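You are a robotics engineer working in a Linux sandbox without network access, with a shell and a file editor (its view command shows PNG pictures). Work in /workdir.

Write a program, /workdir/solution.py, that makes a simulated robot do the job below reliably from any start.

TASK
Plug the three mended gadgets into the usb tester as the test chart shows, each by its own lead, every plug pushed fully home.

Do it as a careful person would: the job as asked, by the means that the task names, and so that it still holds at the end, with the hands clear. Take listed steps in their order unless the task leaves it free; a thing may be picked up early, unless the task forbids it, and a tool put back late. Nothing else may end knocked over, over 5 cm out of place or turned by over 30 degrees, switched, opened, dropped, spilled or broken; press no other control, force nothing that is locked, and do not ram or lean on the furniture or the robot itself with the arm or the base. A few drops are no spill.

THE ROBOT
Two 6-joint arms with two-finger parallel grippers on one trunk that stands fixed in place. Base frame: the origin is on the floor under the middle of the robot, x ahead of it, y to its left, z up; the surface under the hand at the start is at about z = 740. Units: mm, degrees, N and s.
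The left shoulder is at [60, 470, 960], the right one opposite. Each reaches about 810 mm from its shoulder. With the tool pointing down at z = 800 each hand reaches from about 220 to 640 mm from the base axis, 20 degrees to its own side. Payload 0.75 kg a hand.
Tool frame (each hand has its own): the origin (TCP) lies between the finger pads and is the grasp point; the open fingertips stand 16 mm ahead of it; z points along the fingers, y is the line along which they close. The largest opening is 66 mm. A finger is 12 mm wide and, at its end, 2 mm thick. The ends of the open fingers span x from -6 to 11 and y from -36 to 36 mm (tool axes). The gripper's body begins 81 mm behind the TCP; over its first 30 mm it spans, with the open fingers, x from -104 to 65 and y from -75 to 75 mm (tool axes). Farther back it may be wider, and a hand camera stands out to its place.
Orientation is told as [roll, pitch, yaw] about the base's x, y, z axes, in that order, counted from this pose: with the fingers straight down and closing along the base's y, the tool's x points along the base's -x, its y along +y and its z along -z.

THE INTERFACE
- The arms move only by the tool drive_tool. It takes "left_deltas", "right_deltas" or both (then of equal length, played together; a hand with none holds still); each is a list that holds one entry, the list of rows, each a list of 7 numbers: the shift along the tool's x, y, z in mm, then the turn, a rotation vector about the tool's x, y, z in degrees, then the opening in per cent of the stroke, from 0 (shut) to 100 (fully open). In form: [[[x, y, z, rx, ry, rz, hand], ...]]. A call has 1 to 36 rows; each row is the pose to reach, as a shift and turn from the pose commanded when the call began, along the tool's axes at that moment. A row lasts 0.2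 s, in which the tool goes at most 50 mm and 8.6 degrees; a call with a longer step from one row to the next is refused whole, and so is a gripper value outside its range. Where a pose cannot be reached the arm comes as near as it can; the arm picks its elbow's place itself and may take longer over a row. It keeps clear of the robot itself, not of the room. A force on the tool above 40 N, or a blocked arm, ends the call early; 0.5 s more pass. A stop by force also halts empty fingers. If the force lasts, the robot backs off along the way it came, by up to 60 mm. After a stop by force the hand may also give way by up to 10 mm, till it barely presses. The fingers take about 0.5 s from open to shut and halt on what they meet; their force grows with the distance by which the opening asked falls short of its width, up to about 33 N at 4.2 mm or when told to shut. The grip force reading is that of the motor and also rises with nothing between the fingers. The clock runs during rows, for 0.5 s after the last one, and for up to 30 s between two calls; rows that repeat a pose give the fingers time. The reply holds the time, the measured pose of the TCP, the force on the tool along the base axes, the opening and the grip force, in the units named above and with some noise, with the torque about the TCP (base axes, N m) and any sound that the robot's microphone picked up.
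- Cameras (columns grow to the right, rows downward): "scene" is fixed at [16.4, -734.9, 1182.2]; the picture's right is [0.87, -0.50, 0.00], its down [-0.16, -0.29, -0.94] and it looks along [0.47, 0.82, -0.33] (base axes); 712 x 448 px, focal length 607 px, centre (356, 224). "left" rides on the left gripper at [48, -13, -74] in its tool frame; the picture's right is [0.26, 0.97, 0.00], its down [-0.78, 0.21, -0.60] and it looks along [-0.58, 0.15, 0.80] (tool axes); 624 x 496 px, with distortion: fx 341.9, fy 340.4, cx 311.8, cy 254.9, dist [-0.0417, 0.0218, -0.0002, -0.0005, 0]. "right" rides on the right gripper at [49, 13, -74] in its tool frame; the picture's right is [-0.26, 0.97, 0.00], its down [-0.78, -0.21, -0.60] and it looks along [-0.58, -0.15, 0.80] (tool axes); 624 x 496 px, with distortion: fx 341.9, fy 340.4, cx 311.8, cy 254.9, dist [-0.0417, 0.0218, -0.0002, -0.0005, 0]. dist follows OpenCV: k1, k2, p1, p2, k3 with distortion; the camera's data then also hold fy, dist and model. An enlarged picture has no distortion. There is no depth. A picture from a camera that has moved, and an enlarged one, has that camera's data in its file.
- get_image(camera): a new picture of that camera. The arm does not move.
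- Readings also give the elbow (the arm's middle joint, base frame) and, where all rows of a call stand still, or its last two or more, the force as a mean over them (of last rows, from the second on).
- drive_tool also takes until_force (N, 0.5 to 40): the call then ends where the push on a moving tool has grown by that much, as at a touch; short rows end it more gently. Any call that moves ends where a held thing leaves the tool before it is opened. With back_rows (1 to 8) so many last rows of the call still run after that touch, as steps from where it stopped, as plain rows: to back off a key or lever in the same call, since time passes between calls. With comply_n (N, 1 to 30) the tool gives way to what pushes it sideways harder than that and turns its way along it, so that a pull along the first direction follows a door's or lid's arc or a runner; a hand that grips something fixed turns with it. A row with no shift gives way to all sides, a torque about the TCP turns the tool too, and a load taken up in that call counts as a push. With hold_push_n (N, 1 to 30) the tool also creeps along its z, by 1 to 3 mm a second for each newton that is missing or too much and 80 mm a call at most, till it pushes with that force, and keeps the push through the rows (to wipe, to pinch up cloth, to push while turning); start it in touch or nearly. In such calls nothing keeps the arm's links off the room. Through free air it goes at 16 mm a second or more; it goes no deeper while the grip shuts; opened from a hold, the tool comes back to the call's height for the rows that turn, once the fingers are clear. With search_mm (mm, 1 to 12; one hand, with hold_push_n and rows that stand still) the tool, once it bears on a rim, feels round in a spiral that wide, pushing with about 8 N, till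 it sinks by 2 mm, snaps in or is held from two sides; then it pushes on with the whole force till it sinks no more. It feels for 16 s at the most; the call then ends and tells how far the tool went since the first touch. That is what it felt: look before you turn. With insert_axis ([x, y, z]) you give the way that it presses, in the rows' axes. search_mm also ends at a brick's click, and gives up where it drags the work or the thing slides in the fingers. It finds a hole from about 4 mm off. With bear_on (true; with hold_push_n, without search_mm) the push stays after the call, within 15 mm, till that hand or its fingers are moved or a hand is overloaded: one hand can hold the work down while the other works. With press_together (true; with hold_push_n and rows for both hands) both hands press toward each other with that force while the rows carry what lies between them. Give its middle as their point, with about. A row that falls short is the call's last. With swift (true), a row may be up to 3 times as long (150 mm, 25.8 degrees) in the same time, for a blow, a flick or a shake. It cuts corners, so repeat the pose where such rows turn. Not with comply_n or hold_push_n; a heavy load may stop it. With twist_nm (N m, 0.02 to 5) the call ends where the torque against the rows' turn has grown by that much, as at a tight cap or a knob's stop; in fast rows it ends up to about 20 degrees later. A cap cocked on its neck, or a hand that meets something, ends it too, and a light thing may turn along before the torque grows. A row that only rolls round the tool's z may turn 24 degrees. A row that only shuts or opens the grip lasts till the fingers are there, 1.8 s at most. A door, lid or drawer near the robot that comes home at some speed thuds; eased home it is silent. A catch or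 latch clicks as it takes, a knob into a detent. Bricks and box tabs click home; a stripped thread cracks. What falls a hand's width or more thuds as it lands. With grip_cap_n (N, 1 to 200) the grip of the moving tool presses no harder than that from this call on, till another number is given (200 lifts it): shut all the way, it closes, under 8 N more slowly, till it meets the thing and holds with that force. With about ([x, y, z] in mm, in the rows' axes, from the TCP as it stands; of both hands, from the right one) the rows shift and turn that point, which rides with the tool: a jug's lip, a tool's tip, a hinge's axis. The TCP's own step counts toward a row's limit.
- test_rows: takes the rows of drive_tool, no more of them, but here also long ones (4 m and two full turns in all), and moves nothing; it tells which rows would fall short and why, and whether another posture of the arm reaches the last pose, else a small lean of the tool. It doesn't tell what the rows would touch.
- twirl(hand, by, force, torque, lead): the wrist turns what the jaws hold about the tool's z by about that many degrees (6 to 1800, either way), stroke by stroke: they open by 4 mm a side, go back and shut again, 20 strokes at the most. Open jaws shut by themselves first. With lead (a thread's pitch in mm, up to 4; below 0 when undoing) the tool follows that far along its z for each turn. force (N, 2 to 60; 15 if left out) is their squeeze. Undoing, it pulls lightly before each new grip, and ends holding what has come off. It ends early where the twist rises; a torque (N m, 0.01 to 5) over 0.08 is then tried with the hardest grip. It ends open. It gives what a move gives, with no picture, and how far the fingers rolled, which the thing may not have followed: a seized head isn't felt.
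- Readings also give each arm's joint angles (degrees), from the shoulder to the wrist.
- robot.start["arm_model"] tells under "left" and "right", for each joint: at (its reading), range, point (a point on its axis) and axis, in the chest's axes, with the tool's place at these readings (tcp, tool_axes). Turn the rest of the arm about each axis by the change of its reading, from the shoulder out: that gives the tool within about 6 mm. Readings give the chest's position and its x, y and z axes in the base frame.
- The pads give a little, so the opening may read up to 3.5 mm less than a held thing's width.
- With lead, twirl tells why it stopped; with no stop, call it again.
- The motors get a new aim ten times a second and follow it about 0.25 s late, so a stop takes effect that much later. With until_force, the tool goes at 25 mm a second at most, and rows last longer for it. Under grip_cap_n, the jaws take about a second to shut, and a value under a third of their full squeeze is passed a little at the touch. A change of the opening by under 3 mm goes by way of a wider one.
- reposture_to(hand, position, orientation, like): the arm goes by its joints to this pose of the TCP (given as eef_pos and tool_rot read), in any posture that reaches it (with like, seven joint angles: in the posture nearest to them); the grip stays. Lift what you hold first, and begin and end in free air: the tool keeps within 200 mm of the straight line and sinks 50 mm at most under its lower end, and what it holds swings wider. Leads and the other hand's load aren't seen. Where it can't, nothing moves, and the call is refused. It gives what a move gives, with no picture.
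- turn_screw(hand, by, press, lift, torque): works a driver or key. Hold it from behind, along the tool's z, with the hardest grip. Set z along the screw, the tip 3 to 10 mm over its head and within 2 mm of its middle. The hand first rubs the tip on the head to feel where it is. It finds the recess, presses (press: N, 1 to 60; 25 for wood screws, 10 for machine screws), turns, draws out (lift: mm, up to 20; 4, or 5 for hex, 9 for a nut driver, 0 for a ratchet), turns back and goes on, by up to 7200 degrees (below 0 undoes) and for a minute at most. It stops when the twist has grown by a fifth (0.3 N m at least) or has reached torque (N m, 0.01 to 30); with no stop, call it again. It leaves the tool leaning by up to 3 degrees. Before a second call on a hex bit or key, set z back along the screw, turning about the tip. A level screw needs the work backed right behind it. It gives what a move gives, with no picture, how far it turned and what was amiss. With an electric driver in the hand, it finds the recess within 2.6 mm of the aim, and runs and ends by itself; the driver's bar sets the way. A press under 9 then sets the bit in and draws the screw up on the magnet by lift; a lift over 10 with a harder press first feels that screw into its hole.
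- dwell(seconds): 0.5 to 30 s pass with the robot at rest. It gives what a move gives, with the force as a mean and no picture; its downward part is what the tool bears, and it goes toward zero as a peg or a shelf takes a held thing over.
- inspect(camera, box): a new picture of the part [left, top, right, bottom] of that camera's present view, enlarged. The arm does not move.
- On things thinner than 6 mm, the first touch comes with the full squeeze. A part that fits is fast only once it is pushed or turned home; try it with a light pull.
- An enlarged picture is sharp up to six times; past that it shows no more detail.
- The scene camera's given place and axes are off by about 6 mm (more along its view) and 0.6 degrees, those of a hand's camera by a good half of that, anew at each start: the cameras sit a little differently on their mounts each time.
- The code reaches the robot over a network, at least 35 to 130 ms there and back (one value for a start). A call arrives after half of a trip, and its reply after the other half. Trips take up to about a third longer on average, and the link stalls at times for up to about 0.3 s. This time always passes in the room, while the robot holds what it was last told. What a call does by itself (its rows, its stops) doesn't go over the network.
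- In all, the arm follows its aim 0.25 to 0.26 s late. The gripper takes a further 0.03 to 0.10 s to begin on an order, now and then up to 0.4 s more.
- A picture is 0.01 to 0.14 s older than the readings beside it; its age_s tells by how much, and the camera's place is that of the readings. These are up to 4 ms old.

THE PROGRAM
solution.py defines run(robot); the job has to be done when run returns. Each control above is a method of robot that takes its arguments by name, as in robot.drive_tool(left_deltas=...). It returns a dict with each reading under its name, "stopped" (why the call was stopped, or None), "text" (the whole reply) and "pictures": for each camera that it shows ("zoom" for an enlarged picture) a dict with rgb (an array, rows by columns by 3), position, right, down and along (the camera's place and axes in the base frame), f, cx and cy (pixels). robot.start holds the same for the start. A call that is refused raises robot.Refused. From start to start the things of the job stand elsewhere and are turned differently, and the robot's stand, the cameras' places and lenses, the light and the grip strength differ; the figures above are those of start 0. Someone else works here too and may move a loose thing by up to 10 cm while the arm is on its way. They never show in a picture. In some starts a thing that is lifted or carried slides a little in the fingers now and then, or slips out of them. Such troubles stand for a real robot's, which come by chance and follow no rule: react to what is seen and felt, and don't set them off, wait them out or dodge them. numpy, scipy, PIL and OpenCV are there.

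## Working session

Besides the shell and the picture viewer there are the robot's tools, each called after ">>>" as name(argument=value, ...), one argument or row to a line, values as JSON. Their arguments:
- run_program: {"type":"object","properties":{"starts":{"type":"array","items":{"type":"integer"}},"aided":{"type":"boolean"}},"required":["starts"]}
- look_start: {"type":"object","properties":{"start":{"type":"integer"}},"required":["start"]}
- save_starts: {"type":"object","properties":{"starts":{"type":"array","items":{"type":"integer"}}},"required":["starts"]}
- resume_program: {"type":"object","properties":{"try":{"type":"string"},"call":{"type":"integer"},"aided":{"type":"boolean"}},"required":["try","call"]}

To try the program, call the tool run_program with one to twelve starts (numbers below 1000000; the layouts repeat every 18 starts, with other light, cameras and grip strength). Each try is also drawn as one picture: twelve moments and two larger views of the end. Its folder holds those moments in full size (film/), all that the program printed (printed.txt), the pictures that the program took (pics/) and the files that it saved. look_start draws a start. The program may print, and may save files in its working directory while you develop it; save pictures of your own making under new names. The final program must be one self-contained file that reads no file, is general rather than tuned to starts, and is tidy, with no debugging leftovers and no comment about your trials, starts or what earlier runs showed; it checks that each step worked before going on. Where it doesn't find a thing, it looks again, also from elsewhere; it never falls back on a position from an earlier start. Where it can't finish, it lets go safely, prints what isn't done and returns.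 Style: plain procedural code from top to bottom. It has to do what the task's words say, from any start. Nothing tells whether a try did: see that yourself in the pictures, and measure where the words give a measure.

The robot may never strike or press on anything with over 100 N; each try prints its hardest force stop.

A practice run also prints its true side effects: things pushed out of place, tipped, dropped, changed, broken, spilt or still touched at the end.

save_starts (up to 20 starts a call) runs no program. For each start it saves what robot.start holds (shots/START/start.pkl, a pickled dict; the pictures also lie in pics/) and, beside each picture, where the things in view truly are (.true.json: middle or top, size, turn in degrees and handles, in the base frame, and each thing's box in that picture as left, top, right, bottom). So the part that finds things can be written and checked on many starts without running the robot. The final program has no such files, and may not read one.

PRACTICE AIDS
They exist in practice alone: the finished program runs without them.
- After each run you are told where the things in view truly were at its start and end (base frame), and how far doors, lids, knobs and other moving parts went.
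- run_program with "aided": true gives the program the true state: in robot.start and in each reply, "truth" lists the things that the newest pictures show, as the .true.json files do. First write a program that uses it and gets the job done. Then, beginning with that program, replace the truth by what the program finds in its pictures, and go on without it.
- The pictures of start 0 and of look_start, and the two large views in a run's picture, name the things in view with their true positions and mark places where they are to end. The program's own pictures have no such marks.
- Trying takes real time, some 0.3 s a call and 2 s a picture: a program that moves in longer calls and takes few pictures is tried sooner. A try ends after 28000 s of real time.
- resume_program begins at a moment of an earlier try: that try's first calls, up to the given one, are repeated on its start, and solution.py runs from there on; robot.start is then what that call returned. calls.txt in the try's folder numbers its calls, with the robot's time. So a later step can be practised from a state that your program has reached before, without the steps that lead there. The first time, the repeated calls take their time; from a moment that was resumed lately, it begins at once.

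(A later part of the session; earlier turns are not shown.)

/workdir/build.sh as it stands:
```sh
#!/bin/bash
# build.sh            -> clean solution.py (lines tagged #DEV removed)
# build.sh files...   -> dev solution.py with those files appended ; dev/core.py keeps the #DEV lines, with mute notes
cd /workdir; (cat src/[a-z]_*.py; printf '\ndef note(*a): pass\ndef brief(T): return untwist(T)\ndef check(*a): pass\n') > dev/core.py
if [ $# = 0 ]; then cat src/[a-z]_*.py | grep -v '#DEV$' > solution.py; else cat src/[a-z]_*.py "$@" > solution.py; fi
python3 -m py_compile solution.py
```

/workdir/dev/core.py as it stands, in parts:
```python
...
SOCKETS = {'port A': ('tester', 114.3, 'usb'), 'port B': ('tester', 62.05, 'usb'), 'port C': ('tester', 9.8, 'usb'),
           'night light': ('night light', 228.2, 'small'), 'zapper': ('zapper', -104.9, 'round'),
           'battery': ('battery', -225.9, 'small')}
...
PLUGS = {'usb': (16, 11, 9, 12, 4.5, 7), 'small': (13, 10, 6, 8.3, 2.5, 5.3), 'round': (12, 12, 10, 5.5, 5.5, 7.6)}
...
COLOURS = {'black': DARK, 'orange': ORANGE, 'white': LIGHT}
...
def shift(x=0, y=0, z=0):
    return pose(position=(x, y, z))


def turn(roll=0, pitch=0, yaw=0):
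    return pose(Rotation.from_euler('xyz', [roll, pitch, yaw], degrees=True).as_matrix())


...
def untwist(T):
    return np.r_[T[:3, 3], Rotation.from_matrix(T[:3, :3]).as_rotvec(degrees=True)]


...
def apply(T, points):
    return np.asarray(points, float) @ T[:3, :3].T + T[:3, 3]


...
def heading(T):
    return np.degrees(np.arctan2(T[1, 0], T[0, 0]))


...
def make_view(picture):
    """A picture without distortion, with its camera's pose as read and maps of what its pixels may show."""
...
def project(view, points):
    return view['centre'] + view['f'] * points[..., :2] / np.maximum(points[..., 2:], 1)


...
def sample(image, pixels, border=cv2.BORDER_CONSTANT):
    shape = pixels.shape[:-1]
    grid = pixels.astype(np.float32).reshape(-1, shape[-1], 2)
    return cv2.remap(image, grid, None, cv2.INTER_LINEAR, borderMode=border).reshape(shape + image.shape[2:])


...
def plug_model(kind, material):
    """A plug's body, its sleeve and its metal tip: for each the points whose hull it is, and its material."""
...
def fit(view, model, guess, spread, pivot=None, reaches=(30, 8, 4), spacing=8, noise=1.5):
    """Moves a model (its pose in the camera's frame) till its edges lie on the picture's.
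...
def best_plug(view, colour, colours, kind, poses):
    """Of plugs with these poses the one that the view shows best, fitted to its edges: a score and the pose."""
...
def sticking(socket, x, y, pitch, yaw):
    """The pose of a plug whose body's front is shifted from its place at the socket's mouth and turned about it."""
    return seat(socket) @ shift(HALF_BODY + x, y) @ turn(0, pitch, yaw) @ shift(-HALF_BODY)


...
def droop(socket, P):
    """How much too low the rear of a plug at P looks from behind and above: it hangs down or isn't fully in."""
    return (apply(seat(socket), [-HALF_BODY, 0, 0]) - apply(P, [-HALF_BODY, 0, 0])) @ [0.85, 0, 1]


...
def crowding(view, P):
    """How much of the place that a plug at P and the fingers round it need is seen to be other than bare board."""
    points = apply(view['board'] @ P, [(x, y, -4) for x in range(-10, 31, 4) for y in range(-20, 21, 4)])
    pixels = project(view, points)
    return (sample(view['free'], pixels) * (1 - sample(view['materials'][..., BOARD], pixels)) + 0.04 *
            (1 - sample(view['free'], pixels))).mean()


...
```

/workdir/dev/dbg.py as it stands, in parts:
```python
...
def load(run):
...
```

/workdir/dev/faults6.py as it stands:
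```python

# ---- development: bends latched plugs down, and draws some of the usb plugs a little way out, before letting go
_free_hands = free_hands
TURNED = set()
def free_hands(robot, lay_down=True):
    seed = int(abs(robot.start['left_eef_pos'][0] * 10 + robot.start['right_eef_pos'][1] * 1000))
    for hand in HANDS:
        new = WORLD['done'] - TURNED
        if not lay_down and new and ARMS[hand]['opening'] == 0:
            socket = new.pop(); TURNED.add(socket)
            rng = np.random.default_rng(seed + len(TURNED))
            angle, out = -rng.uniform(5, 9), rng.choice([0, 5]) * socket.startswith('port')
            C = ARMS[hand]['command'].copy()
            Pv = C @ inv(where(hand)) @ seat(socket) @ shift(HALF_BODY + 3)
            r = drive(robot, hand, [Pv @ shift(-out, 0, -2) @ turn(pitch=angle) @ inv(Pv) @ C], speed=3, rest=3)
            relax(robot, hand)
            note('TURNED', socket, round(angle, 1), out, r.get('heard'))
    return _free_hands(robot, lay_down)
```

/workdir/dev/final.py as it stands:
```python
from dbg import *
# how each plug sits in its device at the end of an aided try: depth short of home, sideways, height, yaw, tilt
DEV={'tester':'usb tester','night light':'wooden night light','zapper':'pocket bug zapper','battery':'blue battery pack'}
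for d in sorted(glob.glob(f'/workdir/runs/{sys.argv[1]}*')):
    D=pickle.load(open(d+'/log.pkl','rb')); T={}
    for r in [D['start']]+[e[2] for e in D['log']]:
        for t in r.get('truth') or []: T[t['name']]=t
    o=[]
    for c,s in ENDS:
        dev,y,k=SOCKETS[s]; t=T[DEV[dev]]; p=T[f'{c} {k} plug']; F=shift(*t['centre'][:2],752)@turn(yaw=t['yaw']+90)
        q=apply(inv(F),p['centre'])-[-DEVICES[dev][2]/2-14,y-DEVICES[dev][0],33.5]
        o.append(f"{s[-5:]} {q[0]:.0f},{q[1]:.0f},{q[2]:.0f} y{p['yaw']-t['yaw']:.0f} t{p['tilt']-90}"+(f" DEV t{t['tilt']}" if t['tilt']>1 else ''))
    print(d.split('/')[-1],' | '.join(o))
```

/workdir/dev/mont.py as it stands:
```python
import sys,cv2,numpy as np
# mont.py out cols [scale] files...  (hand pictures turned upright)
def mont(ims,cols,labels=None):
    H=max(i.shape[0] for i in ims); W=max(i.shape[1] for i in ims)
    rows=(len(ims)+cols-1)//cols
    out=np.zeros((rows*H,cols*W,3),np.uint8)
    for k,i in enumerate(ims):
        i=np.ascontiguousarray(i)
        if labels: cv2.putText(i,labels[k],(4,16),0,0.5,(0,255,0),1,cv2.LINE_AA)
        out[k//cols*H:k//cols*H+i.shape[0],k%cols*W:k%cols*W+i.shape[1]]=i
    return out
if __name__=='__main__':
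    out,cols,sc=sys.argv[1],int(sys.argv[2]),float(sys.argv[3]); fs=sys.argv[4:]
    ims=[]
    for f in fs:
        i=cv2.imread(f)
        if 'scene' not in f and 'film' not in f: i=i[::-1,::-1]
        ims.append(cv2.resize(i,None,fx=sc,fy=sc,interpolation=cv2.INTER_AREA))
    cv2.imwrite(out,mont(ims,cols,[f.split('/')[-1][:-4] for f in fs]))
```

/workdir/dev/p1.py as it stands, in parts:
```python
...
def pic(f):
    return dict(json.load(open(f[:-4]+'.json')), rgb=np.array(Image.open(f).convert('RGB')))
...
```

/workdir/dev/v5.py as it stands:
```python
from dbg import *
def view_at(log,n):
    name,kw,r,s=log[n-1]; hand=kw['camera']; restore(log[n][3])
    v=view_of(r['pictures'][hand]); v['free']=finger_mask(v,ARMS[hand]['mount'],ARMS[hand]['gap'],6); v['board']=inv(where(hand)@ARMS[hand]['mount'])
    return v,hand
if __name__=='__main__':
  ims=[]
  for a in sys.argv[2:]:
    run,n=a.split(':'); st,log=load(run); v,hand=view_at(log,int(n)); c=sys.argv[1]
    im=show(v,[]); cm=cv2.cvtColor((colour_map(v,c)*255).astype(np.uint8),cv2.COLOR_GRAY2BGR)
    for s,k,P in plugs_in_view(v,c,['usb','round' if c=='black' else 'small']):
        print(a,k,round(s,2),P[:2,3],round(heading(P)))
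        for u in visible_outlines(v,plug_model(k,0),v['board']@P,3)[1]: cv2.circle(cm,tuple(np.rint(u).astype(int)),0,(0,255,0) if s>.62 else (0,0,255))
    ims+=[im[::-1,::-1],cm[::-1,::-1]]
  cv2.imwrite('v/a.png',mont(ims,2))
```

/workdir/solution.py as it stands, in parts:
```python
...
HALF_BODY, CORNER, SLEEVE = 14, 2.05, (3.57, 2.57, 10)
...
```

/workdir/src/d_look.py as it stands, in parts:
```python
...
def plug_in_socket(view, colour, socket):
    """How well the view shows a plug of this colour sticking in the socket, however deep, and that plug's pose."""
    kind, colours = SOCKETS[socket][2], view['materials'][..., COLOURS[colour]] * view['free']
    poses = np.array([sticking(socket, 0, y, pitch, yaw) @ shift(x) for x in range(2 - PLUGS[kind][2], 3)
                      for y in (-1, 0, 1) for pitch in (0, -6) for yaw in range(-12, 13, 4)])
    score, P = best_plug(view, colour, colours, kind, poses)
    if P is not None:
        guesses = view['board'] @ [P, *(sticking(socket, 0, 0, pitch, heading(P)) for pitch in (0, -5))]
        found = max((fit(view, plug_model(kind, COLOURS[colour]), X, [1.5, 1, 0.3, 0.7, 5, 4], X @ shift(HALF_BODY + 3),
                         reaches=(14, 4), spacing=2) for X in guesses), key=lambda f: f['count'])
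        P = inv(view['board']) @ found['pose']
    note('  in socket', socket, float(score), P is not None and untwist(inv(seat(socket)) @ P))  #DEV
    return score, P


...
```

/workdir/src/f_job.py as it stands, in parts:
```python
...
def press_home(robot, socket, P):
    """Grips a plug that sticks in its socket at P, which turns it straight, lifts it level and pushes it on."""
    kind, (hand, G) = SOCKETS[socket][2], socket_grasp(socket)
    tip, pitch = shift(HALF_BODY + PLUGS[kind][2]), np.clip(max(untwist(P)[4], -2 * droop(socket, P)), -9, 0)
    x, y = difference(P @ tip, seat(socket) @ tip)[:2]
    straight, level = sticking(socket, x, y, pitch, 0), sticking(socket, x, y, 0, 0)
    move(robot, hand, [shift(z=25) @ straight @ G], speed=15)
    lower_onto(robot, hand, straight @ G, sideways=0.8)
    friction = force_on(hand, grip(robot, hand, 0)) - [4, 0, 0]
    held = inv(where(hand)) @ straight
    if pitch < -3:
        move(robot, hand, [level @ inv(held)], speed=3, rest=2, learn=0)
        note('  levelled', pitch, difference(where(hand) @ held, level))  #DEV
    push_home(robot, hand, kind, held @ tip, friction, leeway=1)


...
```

View /workdir/v/a.png

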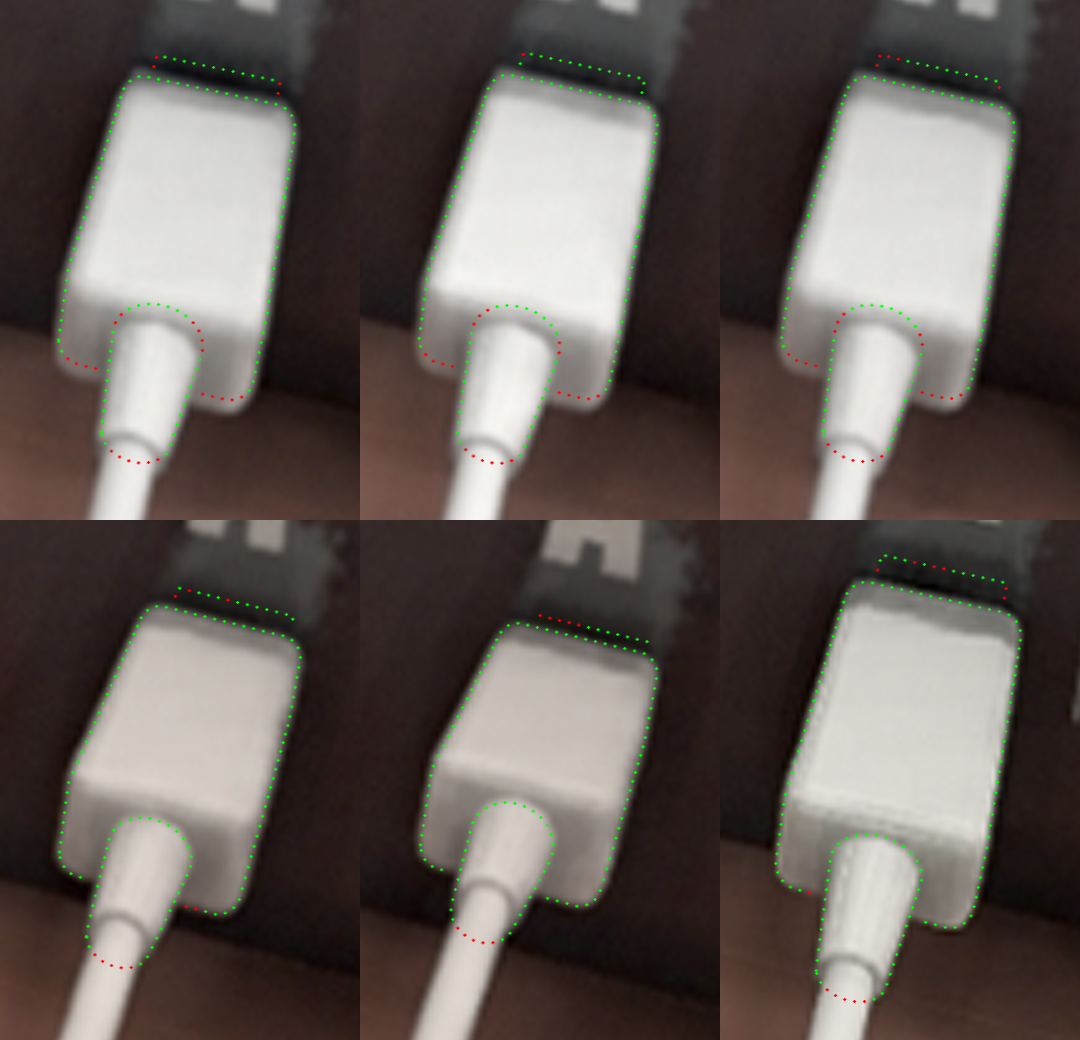

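```bash
cd /workdir/dev; cat > p5.py <<'E'
from p1 import *
import re
VAR={'tip':(3,[1.5,1,.3,.7,5,4],(0,-5),True),'notip':(2,[1.5,1,.3,.7,5,4],(0,-5),True),'notip-z':(2,[1.5,1,.8,.7,5,4],(0,-5),True),'notip8':(2,[2,1,.5,.7,6,4],(0,-4,-8),True)}
def ev(s):
    f,B,free,colour,socket,tr=s; v=make_view(pic(f)); v['board']=B; v['free']=free.astype(np.float32); kind=SOCKETS[socket][2]
    colours=v['materials'][..., COLOURS[colour]] * v['free']
    poses = np.array([sticking(socket, 0, y, pitch, yaw) @ shift(x) for x in range(2 - PLUGS[kind][2], 3) for y in (-1, 0, 1) for pitch in (0, -6) for yaw in range(-12, 13, 4)])
    sc,P=best_plug(v,colour,colours,kind,poses); out=[]
    for n,spread,ps,_ in VAR.values():
        M={'parts':plug_model(kind,COLOURS[colour])['parts'][:n]}
        r=max((fit(v,M,X,spread,X@shift(17),reaches=(14,4),spacing=2) for X in B@[P,*(sticking(socket,0,0,p,heading(P)) for p in ps)]),key=lambda f:f['count'])
        Q=inv(B)@r['pose']; out.append((droop(socket,Q),untwist(Q)[4],heading(Q)))
    return np.array(out),f"{f[14:26]} {f.split('/')[-1]:14s} {socket:12s} {tr[:44]}"
if __name__=='__main__':
    for names in (['037','038'],['039']):
        S=sum((pickle.load(open(f'seats{n}.pkl','rb')) for n in names),[])
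        R=sorted(Pool(2).map(ev,S),key=lambda r:r[0][1,0]); A=np.array([r[0] for r in R])
        if len(names)>1:
            for k,n in enumerate(VAR): print(n,'droop',np.sort(A[:,k,0])[[0,1,2,-4,-3,-2,-1]],'pitch',np.sort(A[:,k,1])[[0,1,2,-3,-2,-1]],'yaw',A[:,k,2].min(),A[:,k,2].max())
        else:
            for r in R: print(r[0][:,0].round(1),r[0][:,1].round(1),r[1])
E
OMP_NUM_THREADS=1 python3 p5.py
```

```text
tip droop [-0.82 -0.8  -0.8   1.12  1.2   1.34  3.  ] pitch [-6.57 -4.2  -3.12  3.19  3.92  4.15] yaw -0.9561460446475928 1.5374231576487896
notip droop [-1.09 -0.89 -0.84  1.15  1.27  1.36  3.26] pitch [-6.1  -3.11 -2.95  3.32  4.15  6.44] yaw -0.7275228256748663 1.4854072582911535
notip-z droop [-1.11 -0.89 -0.84  1.11  1.19  1.39  3.04] pitch [-6.13 -5.04 -3.07  3.29  3.95  6.52] yaw -0.8614846367392879 1.343103050785172
notip8 droop [-1.13 -0.94 -0.89  1.15  1.25  1.41  3.2 ] pitch [-5.79 -3.71 -2.95  2.51  3.86  6.15] yaw -0.7936381539869086 1.4191224393725825
[-0.6 -0.6 -0.6 -0.5] [-0.5  0.1  0.5  0.2] 039_start185 312_left.png   port A       truth [ 41. 114.  34.] 0 tilt 88 [780.0, 793
[-0.2 -0.2 -0.2 -0.2] [0.3 0.3 0.3 0.3] 039_start186 279_left.png   night light  truth [ 38. 227.  34.] 0 tilt 88 [781.0, 792
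[-0.   0.1  0.1  0.1] [ 0.7 -0.3 -0.3 -0.2] 039_start186 300_left.png   port A       truth [ 40. 113.  34.] 1 tilt 90 [780.0, 792
[0.3 0.2 0.2 0.2] [-0.8 -0.7 -0.6 -0.6] 039_start187 281_left.png   port A       truth [ 41. 113.  34.] 0 tilt 90 [780.0, 792
[0.5 0.4 0.4 1.4] [-0.3  0.   0.2 -2.9] 039_start186 311_right.png  battery      truth [  40. -224.   33.] -2 tilt 92 [780.0,
[-0.4  0.8  0.8 -0.3] [ 0.5 -2.9 -3.   0.3] 039_start187 292_right.png  battery      truth [  39. -225.   33.] -1 tilt 91 [780.0,
[ 0.8  0.8 -0.5  0.8] [-2.6 -2.7  0.8 -2.6] 039_start185 323_right.png  battery      truth [  39. -226.   33.] -1 tilt 91 [780.0,
[0.9 0.9 0.9 0.9] [-3.2 -3.2 -3.  -2.8] 039_start186 302_left.png   port B       truth [40. 62. 34.] 0 tilt 91 [780.0, 791.0]
[1. 1. 1. 1.] [-1.2 -1.4 -1.6 -1.6] 039_start175 323_left.png   port B       truth [41. 62. 33.] -1 tilt 91 [779.0, 791.0
[1.  1.1 1.1 1.1] [-1.6 -2.1 -2.2 -2.1] 039_start186 305_right.png  port C       truth [41. 10. 33.] 1 tilt 92 [779.0, 792.0]
[1.1 1.1 1.1 1.1] [-2.8 -3.  -2.9 -2.9] 039_start175 333_right.png  battery      truth [  41. -225.   33.] 0 tilt 91 [780.0, 
[1.1 1.1 1.  1.1] [-1.4 -1.6 -1.2 -1.6] 039_start187 283_left.png   port B       truth [41. 62. 33.] -1 tilt 91 [779.0, 791.0
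[0.8 1.1 1.2 1.3] [ 1.2 -1.3 -1.3 -1.3] 039_start185 316_right.png  port B       truth [41. 62. 33.] -1 tilt 91 [779.0, 791.0
[1.3 1.3 1.2 1.2] [-2.6 -2.5 -2.2 -2.3] 039_start186 308_right.png  zapper       truth [  41. -104.   33.] 0 tilt 91 [779.0, 
[1.4 1.3 1.3 1.3] [-2.9 -1.6 -2.9 -2.2] 039_start185 320_right.png  zapper       truth [  40. -105.   34.] 0 tilt 91 [779.0, 
[1.4 1.3 1.3 1.2] [-3.1 -2.6 -2.5 -2.2] 039_start175 282_left.png   night light  truth [ 39. 227.  33.] 0 tilt 92 [780.0, 791
[1.3 1.4 1.4 1.3] [-2.  -2.5 -2.5 -2.5] 039_start187 262_left.png   night light  truth [ 40. 227.  33.] 0 tilt 91 [780.0, 791
[1.4 1.4 1.4 1.4] [-1.9 -2.3 -2.  -2.1] 039_start175 328_right.png  port C       truth [41. 10. 33.] 1 tilt 92 [779.0, 792.0]
[1.5 1.5 1.5 1.5] [-1.9 -2.1 -1.9 -2. ] 039_start185 318_right.png  port C       truth [41. 10. 33.] 0 tilt 92 [779.0, 792.0]
[1.6 1.6 1.6 1.6] [-2.1 -3.  -2.  -2. ] 039_start187 289_right.png  zapper       truth [  40. -104.   33.] 0 tilt 91 [779.0, 
[1.8 1.8 1.9 1.8] [-2.5 -2.7 -3.1 -2.9] 039_start175 330_right.png  zapper       truth [  41. -104.   33.] 0 tilt 91 [779.0, 
[2.  1.8 1.8 1.9] [-4.1 -2.7 -2.7 -3.2] 039_start185 293_left.png   night light  truth [ 40. 228.  33.] -3 tilt 92 [780.0, 79
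[1.9 1.9 2.  2. ] [-3.2 -2.3 -2.5 -2.8] 039_start187 287_right.png  port C       truth [41.  9. 33.] 0 tilt 92 [779.0, 792.0]
[2.4 2.4 2.4 2.4] [-4.1 -3.9 -3.9 -4. ] 039_start186 260_left.png   night light  truth [ 38. 227.  33.] -2 tilt 92 [779.0, 79
[1.9 2.4 3.5 3.8] [-0.8 -2.9 -5.9 -6.6] 039_start175 321_left.png   port A       truth [ 40. 113.  32.] 1 tilt 96 [776.0, 792
[2.4 2.6 2.6 2.6] [-3.1 -4.4 -4.4 -4.4] 039_start186 282_left.png   port A       truth [ 40. 113.  33.] 1 tilt 94 [778.0, 792
[2.7 2.7 2.7 2.7] [-4.6 -4.  -3.9 -3.9] 039_start175 265_left.png   night light  truth [ 37. 227.  33.] 0 tilt 92 [779.0, 791
[2.5 2.8 3.8 4.3] [-1.6 -3.6 -6.  -7.7] 039_start175 304_left.png   port A       truth [ 40. 113.  32.] 1 tilt 96 [776.0, 792
[3.  3.  3.1 3.1] [-6.1 -5.9 -5.9 -5.4] 039_start185 295_left.png   port A       truth [ 41. 115.  32.] 0 tilt 95 [777.0, 792
[3.2 3.2 3.1 3.1] [-5.8 -5.4 -4.6 -4.8] 039_start187 264_left.png   port A       truth [ 40. 113.  32.] 0 tilt 95 [777.0, 792
[2.4 4.  4.1 4. ] [-0.6 -5.3 -6.1 -5.3] 039_start175 284_left.png   port A       truth [ 38. 113.  32.] 1 tilt 94 [777.0, 792
```

```bash
cd /workdir; python3 - <<'E'
def sub(f, a, b):
    s = open(f).read(); assert s.count(a) == 1, (f, a, s.count(a)); open(f, 'w').write(s.replace(a, b))
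sub('src/f_job.py', "np.clip(max(untwist(P)[4], -2 * droop(socket, P)), -9, 0)", "np.clip(-1.6 * droop(socket, P), -6, 0)")
sub('src/d_look.py', """        found = max((fit(view, plug_model(kind, COLOURS[colour]), X, [1.5, 1, 0.3, 0.7, 5, 4], X @ shift(HALF_BODY + 3),
                         reaches=(14, 4), spacing=2) for X in guesses), key=lambda f: f['count'])
""", """        without_tip = {'parts': plug_model(kind, COLOURS[colour])['parts'][:2]}
        found = max((fit(view, without_tip, X, [1.5, 1, 0.8, 0.7, 5, 4], X @ shift(HALF_BODY + 3), reaches=(14, 4),
                         spacing=2) for X in guesses), key=lambda f: f['count'])
""")
sub('dev/faults6.py', "rng.choice([0, 5])", "rng.choice([0, 9, 12])")
E
./build.sh; awk 'length>120' solution.py; python3 dev/lint.py | grep -v shadows; cp solution.py dev/clean_5.py; ./build.sh dev/hook.py dev/faults6.py
```

```text
unused {'run'}
```

>>> run_program(
  starts=[175,188,189,190],
  aided=true,
)

```text
start 175: the program ran to its end; ended at 583 s after 297 calls; force stops 0; side effects: none; picture: runs/040_start175/film.png
truly, at the start (base frame, mm): white lead middle [296.0, -26.0, 754.0]; white small plug middle [295.0, 169.0, 757.0], turned 0.0 degrees; white usb plug middle [297.0, -222.0, 757.0], turned -180.0 degrees; orange lead middle [346.0, -56.0, 754.0]; orange usb plug middle [345.0, 156.0, 757.0], turned 0.0 degrees; orange small plug middle [348.0, -266.0, 757.0], turned -180.0 degrees; black lead middle [396.0, -35.0, 754.0]; black usb plug middle [395.0, 161.0, 757.0], turned 0.0 degrees; black round plug middle [397.0, -232.0, 758.0], turned -180.0 degrees; blue battery pack middle [528.0, -271.0, 778.0], turned -90.0 degrees; pocket bug zapper middle [527.0, -150.0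, 804.0], turned -90.0 degrees; folded blue shirt middle [391.0, -475.0, 771.0], turned -89.0 degrees; wooden night light middle [520.0, 183.0, 806.0], turned -90.0 degrees; usb tester middle [526.0, 17.0, 787.0], turned -90.0 degrees; brown work board middle [431.0, -45.0, 752.0], turned -90.0 degrees; red football shirt middle [668.0, -467.0, 776.0]
truly, at the end (base frame, mm): white lead middle [372.0, 130.0, 767.0]; white small plug middle [472.0, 183.0, 785.0], turned -93.0 degrees; white usb plug middle [474.0, 67.0, 785.0], turned -90.0 degrees; orange lead middle [379.0, -150.0, 766.0]; orange usb plug middle [475.0, -36.0, 785.0], turned -89.0 degrees; orange small plug middle [475.0, -271.0, 785.0], turned -91.0 degrees; black lead middle [382.0, -57.0, 767.0]; black usb plug middle [474.0, 15.0, 785.0], turned -89.0 degrees; black round plug middle [475.0, -150.0, 785.0], turned -90.0 degrees; folded blue shirt middle [391.0, -475.0, 771.0], turned -89.0 degrees; folded blue shirt middle [390.0, -483.0, 750.0], turned -91.0 degrees; green football shirt middle [502.0, 367.0, 776.0]; white wash tub middle [500.0, 365.0, 775.0], turned -90.0 degrees; blue battery pack middle [531.0, -271.0, 778.0], turned -90.0 degrees; wooden night light middle [524.0, 182.0, 806.0], turned -90.0 degrees; pocket bug zapper middle [530.0, -150.0, 804.0], turned -90.0 degrees
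All six plugs are home.

start 188: the program ran to its end; ended at 549 s after 279 calls; force stops 0; side effects: none; picture: runs/040_start188/film.png
truly, at the start (base frame, mm): white lead middle [305.0, -29.0, 754.0]; white small plug middle [312.0, 166.0, 757.0], turned -2.0 degrees; white usb plug middle [299.0, -225.0, 757.0], turned 178.0 degrees; orange lead middle [354.0, -61.0, 754.0]; orange usb plug middle [362.0, 151.0, 757.0], turned -2.0 degrees; orange small plug middle [347.0, -271.0, 757.0], turned 178.0 degrees; black lead middle [404.0, -42.0, 754.0]; black usb plug middle [412.0, 154.0, 757.0], turned -2.0 degrees; black round plug middle [398.0, -239.0, 758.0], turned 178.0 degrees; wooden night light middle [538.0, 171.0, 806.0], turned -92.0 degrees; usb tester middle [537.0, 5.0, 787.0], turned -92.0 degrees; brown work board middle [440.0, -53.0, 752.0], turned -92.0 degrees; pocket bug zapper middle [531.0, -162.0, 804.0], turned -92.0 degrees; blue battery pack middle [527.0, -283.0, 778.0], turned -92.0 degrees; green football shirt middle [502.0, 367.0, 776.0]; white wash tub middle [500.0, 365.0, 775.0], turned -90.0 degrees
truly, at the end (base frame, mm): white lead middle [387.0, 125.0, 768.0]; white small plug middle [490.0, 172.0, 785.0], turned -93.0 degrees; white usb plug middle [487.0, 58.0, 786.0], turned -92.0 degrees; orange lead middle [383.0, -157.0, 766.0]; orange usb plug middle [483.0, -46.0, 785.0], turned -91.0 degrees; orange small plug middle [473.0, -280.0, 785.0], turned -93.0 degrees; black lead middle [390.0, -62.0, 767.0]; black usb plug middle [485.0, 6.0, 785.0], turned -92.0 degrees; black round plug middle [479.0, -160.0, 785.0], turned -92.0 degrees; folded blue shirt middle [391.0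, -475.0, 771.0], turned -89.0 degrees; folded blue shirt middle [390.0, -483.0, 750.0], turned -91.0 degrees; green football shirt middle [502.0, 367.0, 776.0]; white wash tub middle [500.0, 365.0, 775.0], turned -90.0 degrees; blue battery pack middle [529.0, -283.0, 778.0], turned -92.0 degrees; pocket bug zapper middle [534.0, -162.0, 804.0], turned -92.0 degrees; wooden night light middle [540.0, 170.0, 806.0], turned -92.0 degrees
All six plugs are home.

start 189: the program ran to its end; ended at 504 s after 256 calls; force stops 0; side effects: none; picture: runs/040_start189/film.png
truly, at the start (base frame, mm): white lead middle [265.0, -133.0, 754.0]; white small plug middle [270.0, 62.0, 757.0], turned -1.0 degrees; white usb plug middle [261.0, -329.0, 757.0], turned 179.0 degrees; orange lead middle [314.0, -164.0, 754.0]; orange usb plug middle [319.0, 47.0, 757.0], turned -1.0 degrees; orange small plug middle [310.0, -374.0, 757.0], turned 179.0 degrees; black lead middle [364.0, -145.0, 754.0]; black usb plug middle [369.0, 51.0, 757.0], turned -1.0 degrees; black round plug middle [360.0, -342.0, 758.0], turned 179.0 degrees; blue battery pack middle [490.0, -384.0, 778.0], turned -91.0 degrees; folded blue shirt middle [341.0, -575.0, 771.0], turned -89.0 degrees; pocket bug zapper middle [492.0, -263.0, 804.0], turned -91.0 degrees; wooden night light middle [495.0, 70.0, 806.0], turned -91.0 degrees; usb tester middle [496.0, -96.0, 787.0], turned -91.0 degrees; brown work board middle [400.0, -156.0, 752.0], turned -91.0 degrees; red football shirt middle [618.0, -568.0, 776.0]
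truly, at the end (base frame, mm): white lead middle [345.0, 24.0, 768.0]; white small plug middle [447.0, 72.0, 785.0], turned -94.0 degrees; white usb plug middle [446.0, -41.0, 786.0], turned -92.0 degrees; orange lead middle [348.0, -249.0, 766.0]; orange usb plug middle [443.0, -145.0, 785.0], turned -92.0 degrees; orange small plug middle [436.0, -381.0, 785.0], turned -93.0 degrees; black lead middle [351.0, -174.0, 767.0]; black usb plug middle [444.0, -93.0, 785.0], turned -94.0 degrees; black round plug middle [440.0, -261.0, 786.0], turned -91.0 degrees; blue battery pack middle [492.0, -383.0, 778.0], turned -92.0 degrees; pocket bug zapper middle [495.0, -262.0, 804.0], turned -92.0 degrees; green football shirt middle [452.0, 267.0, 776.0]; white wash tub middle [450.0, 265.0, 775.0], turned -90.0 degrees; folded blue shirt middle [341.0, -575.0, 771.0], turned -89.0 degrees; folded blue shirt middle [340.0, -583.0, 750.0], turned -91.0 degrees; brown work board middle [402.0, -155.0, 752.0], turned -91.0 degrees
All six plugs are home.

start 190: the program ran to its end; ended at 573 s after 280 calls; force stops 0; side effects: none; picture: runs/040_start190/film.png
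truly, at the start (base frame, mm): white lead middle [342.0, -31.0, 754.0]; white small plug middle [343.0, 165.0, 757.0], turned 0.0 degrees; white usb plug middle [341.0, -227.0, 757.0], turned 180.0 degrees; orange lead middle [391.0, -61.0, 754.0]; orange usb plug middle [393.0, 151.0, 757.0], turned 0.0 degrees; orange small plug middle [391.0, -271.0, 757.0], turned 180.0 degrees; black lead middle [441.0, -41.0, 754.0]; black usb plug middle [443.0, 155.0, 757.0], turned 0.0 degrees; black round plug middle [441.0, -238.0, 758.0], turned 180.0 degrees; wooden night light middle [568.0, 176.0, 806.0], turned -90.0 degrees; brown work board middle [477.0, -51.0, 752.0], turned -90.0 degrees; usb tester middle [572.0, 10.0, 787.0], turned -90.0 degrees; pocket bug zapper middle [571.0, -157.0, 804.0], turned -90.0 degrees; green football shirt middle [552.0, 367.0, 776.0]; white wash tub middle [550.0, 365.0, 775.0], turned -90.0 degrees; blue battery pack middle [571.0, -278.0, 778.0], turned -90.0 degrees
truly, at the end (base frame, mm): white lead middle [418.0, 125.0, 768.0]; white small plug middle [520.0, 176.0, 785.0], turned -92.0 degrees; white usb plug middle [520.0, 61.0, 786.0], turned -90.0 degrees; orange lead middle [423.0, -156.0, 766.0]; orange usb plug middle [520.0, -43.0, 785.0], turned -89.0 degrees; orange small plug middle [517.0, -277.0, 785.0], turned -91.0 degrees; black lead middle [427.0, -62.0, 767.0]; black usb plug middle [520.0, 10.0, 786.0], turned -91.0 degrees; black round plug middle [519.0, -156.0, 785.0], turned -90.0 degrees; folded blue shirt middle [441.0, -475.0, 771.0], turned -89.0 degrees; folded blue shirt middle [440.0, -483.0, 750.0], turned -91.0 degrees; green football shirt middle [552.0, 367.0, 776.0]; white wash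 tub middle [550.0, 365.0, 775.0], turned -90.0 degrees; blue battery pack middle [573.0, -278.0, 778.0], turned -91.0 degrees; wooden night light middle [571.0, 175.0, 806.0], turned -90.0 degrees; pocket bug zapper middle [574.0, -157.0, 804.0], turned -90.0 degrees
All six plugs are home.
```

```bash
cd /workdir; ./build.sh; cmp solution.py dev/clean_5.py && echo "clean_5 in place"; for d in runs/040*; do echo "== $d"; grep -a -E "TURNED port|RECHECK|levelled|TEXT|TROUBLE" $d/log.txt | cut -c1-150; done; cd dev; python3 final.py 040
```

```text
clean_5 in place
== runs/040_start175
[72] TURNED port B -5.9 9 None
[151] TURNED port C -7.3 0 None
[230] TURNED port A -7.0 12 None
[234] RECHECK night light False -1.9 truth [ 39. 228.  33.] -2 tilt 92 [779.0, 791.0] droop 2.0
[236] RECHECK port A False 0.8 truth [ 39. 113.  32.] 1 tilt 95 [777.0, 792.0] droop 4.3
[244]   levelled -6.0 [ 0.43 -0.16  0.08  0.22  0.05  0.37]
[257] RECHECK port A False 0.2 truth [ 40. 114.  32.] 1 tilt 94 [777.0, 792.0] droop 2.9
[261]   levelled -4.59 [ 0.29  0.25  0.48  0.3  -0.03  0.34]
[271] RECHECK port A False -0.0 truth [ 40. 113.  33.] 0 tilt 93 [778.0, 792.0] droop 1.8
[274] RECHECK port B False -3.3 truth [40. 63. 34.] -3 tilt 91 [780.0, 791.0] droop 1.3
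[288] RECHECK port B False 1.4 truth [40. 61. 33.] 1 tilt 91 [779.0, 792.0] droop 1.3
[291] RECHECK port C False 0.6 truth [41. 10. 33.] 1 tilt 92 [779.0, 792.0] droop 1.4
[294] RECHECK zapper False -0.3 truth [  41. -104.   33.] 0 tilt 91 [779.0, 792.0] droop 1.6
[296] RECHECK battery False -0.6 truth [  41. -225.   33.] -1 tilt 91 [780.0, 791.0] droop 1.2
== runs/040_start188
[75] TURNED port B -8.0 9 None
[152] TURNED port C -7.4 0 None
[224] TURNED port A -6.6 9 None
[228] RECHECK night light False -0.5 truth [ 39. 228.  33.] -1 tilt 91 [780.0, 791.0] droop 1.3
[230] RECHECK port A False 0.9 truth [ 40. 113.  32.] 1 tilt 95 [776.0, 792.0] droop 3.5
[238]   levelled -5.6 [0.49 0.16 0.6  0.2  0.03 0.19]
[250] RECHECK port A False 0.1 truth [ 41. 114.  34.] 0 tilt 91 [779.0, 792.0] droop 0.7
[253] RECHECK port B False -4.5 truth [40. 63. 34.] -4 tilt 91 [780.0, 791.0] droop 1.2
[270] RECHECK port B False 0.0 truth [41. 61. 33.] 0 tilt 91 [779.0, 792.0] droop 0.9
[273] RECHECK port C False 0.6 truth [41.  9. 33.] 1 tilt 92 [779.0, 792.0] droop 1.4
[276] RECHECK zapper False -0.5 truth [  41. -105.   33.] 0 tilt 91 [779.0, 792.0] droop 1.4
[278] RECHECK battery False -0.8 truth [  39. -225.   33.] -1 tilt 91 [780.0, 791.0] droop 1.0
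== runs/040_start189
[74] TURNED port B -7.8 9 None
[142] TURNED port C -7.0 0 None
[220] TURNED port A -7.7 12 None
[225] RECHECK night light False -2.0 truth [ 41. 228.  33.] -2 tilt 92 [779.0, 791.0] droop 1.7
[228] RECHECK port A False -0.3 truth [ 41. 115.  32.] -1 tilt 95 [776.0, 792.0] droop 3.3
[232]   levelled -5.22 [ 0.3  -0.03  0.08  0.03 -0.36 -0.15]
[245] RECHECK port A False -0.2 truth [ 42. 115.  34.] -1 tilt 91 [780.0, 792.0] droop 0.3
[248] RECHECK port B False -2.3 truth [41. 63. 33.] -3 tilt 91 [779.0, 791.0] droop 1.6
[250] RECHECK port C False -0.5 truth [41. 11. 33.] -1 tilt 92 [779.0, 792.0] droop 1.6
[253] RECHECK zapper False 0.1 truth [  40. -105.   34.] 0 tilt 91 [779.0, 792.0] droop 1.5
[255] RECHECK battery False -1.8 truth [  38. -225.   33.] -2 tilt 91 [780.0, 791.0] droop 0.9
== runs/040_start190
[76] TURNED port B -7.1 9 None
[154] TURNED port C -5.2 12 None
[230] TURNED port A -8.5 9 None
[234] RECHECK night light False -1.1 truth [ 40. 227.  33.] -1 tilt 92 [779.0, 791.0] droop 1.7
[236] RECHECK port A False 1.2 truth [ 40. 112.  32.] 1 tilt 95 [777.0, 792.0] droop 3.9
[244]   levelled -6.0 [ 0.27 -0.59  0.32  0.1   0.08  0.22]
[255] RECHECK port A False 0.3 truth [ 41. 113.  33.] 0 tilt 91 [779.0, 792.0] droop 0.9
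[257] RECHECK port B False -4.1 truth [41. 63. 34.] -4 tilt 91 [780.0, 791.0] droop 1.2
[271] RECHECK port B False -0.6 truth [41. 62. 34.] -1 tilt 91 [780.0, 792.0] droop 0.9
[274] RECHECK port C False 1.6 truth [41.  9. 33.] 1 tilt 92 [779.0, 792.0] droop 1.6
[277] RECHECK zapper False -0.5 truth [  40. -104.   33.] 0 tilt 91 [779.0, 792.0] droop 1.5
[279] RECHECK battery False -1.0 truth [  38. -225.   33.] -1 tilt 92 [780.0, 791.0] droop -0.1
040_start175 apper -1,0,-0 y0 t1 | ort B -1,-1,-0 y1 t1 | ttery -2,0,-0 y-1 t1 | ort C 0,0,-0 y1 t2 | light -3,1,-0 y-3 t2 | ort A -1,-1,-0 y0 t3
040_start188 apper -1,0,-0 y0 t1 | ort B -1,0,-0 y0 t1 | ttery -2,1,-0 y-1 t1 | ort C -1,0,-0 y1 t2 | light -1,0,-0 y-1 t1 | ort A -1,-0,0 y0 t1
040_start189 apper -1,-1,0 y1 t1 | ort B -1,0,-0 y-2 t1 | ttery -2,0,-0 y-1 t1 | ort C -0,0,-0 y0 t2 | light -2,1,-0 y-3 t2 | ort A -1,-0,0 y0 t1
040_start190 apper -1,1,-0 y0 t1 | ort B -1,0,0 y-1 t1 | ttery -2,0,-0 y0 t2 | ort C -1,-1,-0 y1 t2 | light -2,1,-0 y-2 t2 | ort A -1,-1,0 y0 t1
```

```bash
cd /workdir; rm -rf src_v8; cp -r src src_v8; P=runs/038_start180/pics; ls $P | grep png | sed -n 14,34p | tr '\n' ' '; python3 dev/mont.py v/m180.png 4 0.7 $(ls $P/*left.png | sed -n 4,11p)
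```

```text
029_zoom.png 031_right.png 049_left.png 053_left.png 057_left.png 058_zoom.png 061_left.png 067_left.png 073_right.png 077_left.png 079_left.png 081_left.png 084_left.png 088_left.png 096_left.png 101_right.png 108_right.png 109_zoom.png 111_right.png 115_right.png 116_zoom.png 
```

View /workdir/v/m180.png

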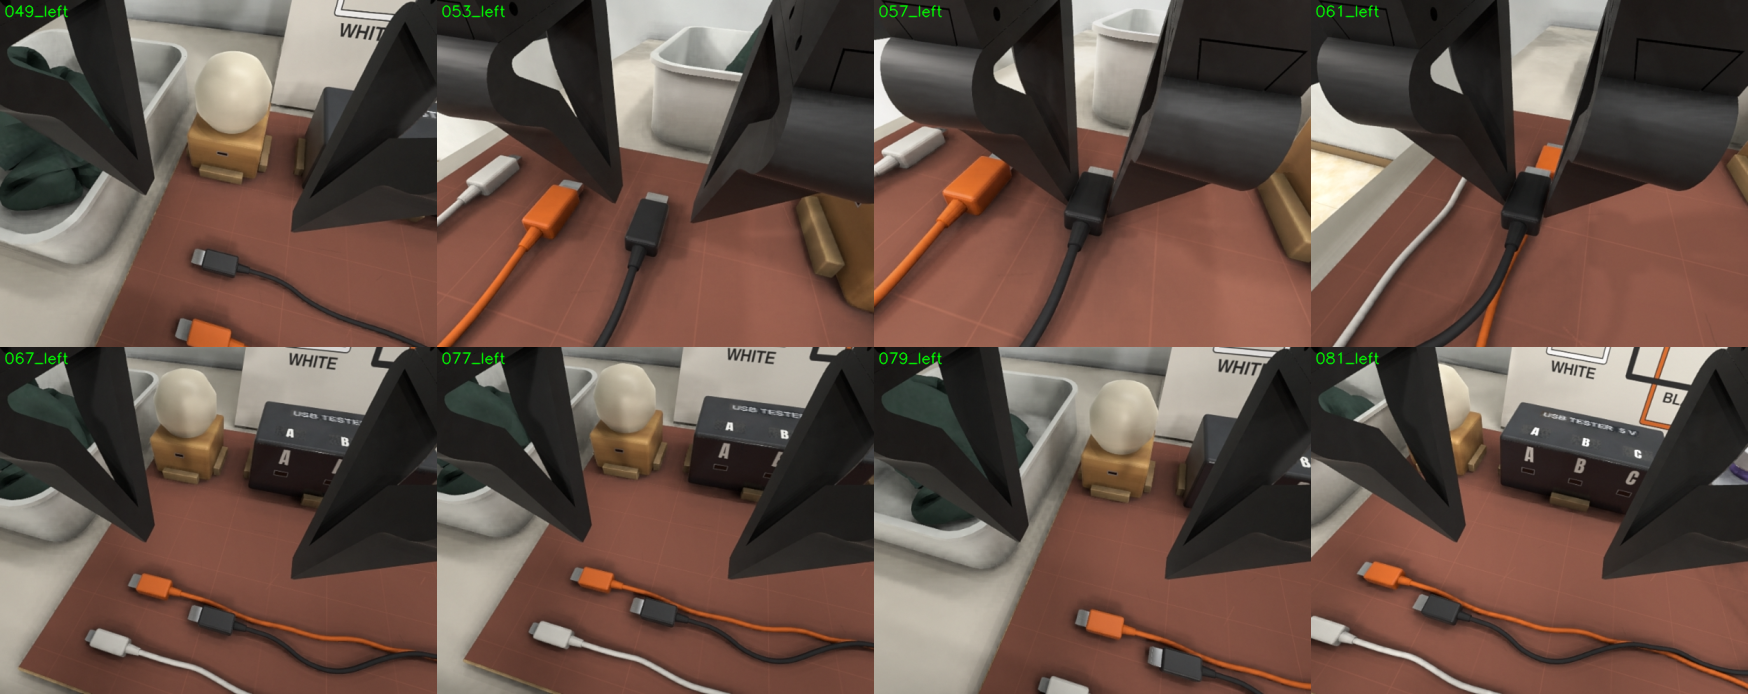

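```bash
cd /workdir/dev; cat > p6.py <<'E'
from dbg import *
from v5 import view_at
import re
for d in sorted(glob.glob('/workdir/runs/03[79]*')+glob.glob('/workdir/runs/040*')):
    st,log=load(d)
    for l in open(d+'/log.txt'):
        m=re.match(r'\[(\d+)\] RELAY (\w+) (.*?) (left|right) \[.*\] \[(.*)\]',l)
        if not m: continue
        n=int(m[1]); v,hand=view_at(log,n); q=np.array(m[5].split(),float); Q=shift(*q[:3])@turn(yaw=q[5])
        px=project(v,apply(v['board']@Q,[(x, y, -4) for x in range(-10, 31, 4) for y in range(-20, 21, 4)]))
        print(d[-12:],int(d[-3:])%18,n,m[2],m[3],m[4],q[[0,1,5]],'seen',round(sample(v['free'],px).mean(),2),'crowd',round(crowding(v,Q),3))
E
OMP_NUM_THREADS=1 python3 p6.py
```

```text
037_start170 8 143 orange battery right [ -40. -220.    0.] seen 0.07 crowd 0.046
039_start185 5 39 black port B left [-65. 160.  90.] seen 0.86 crowd 0.033
039_start185 5 195 white port A right [-65. -40. -45.] seen 0.84 crowd 0.009
```

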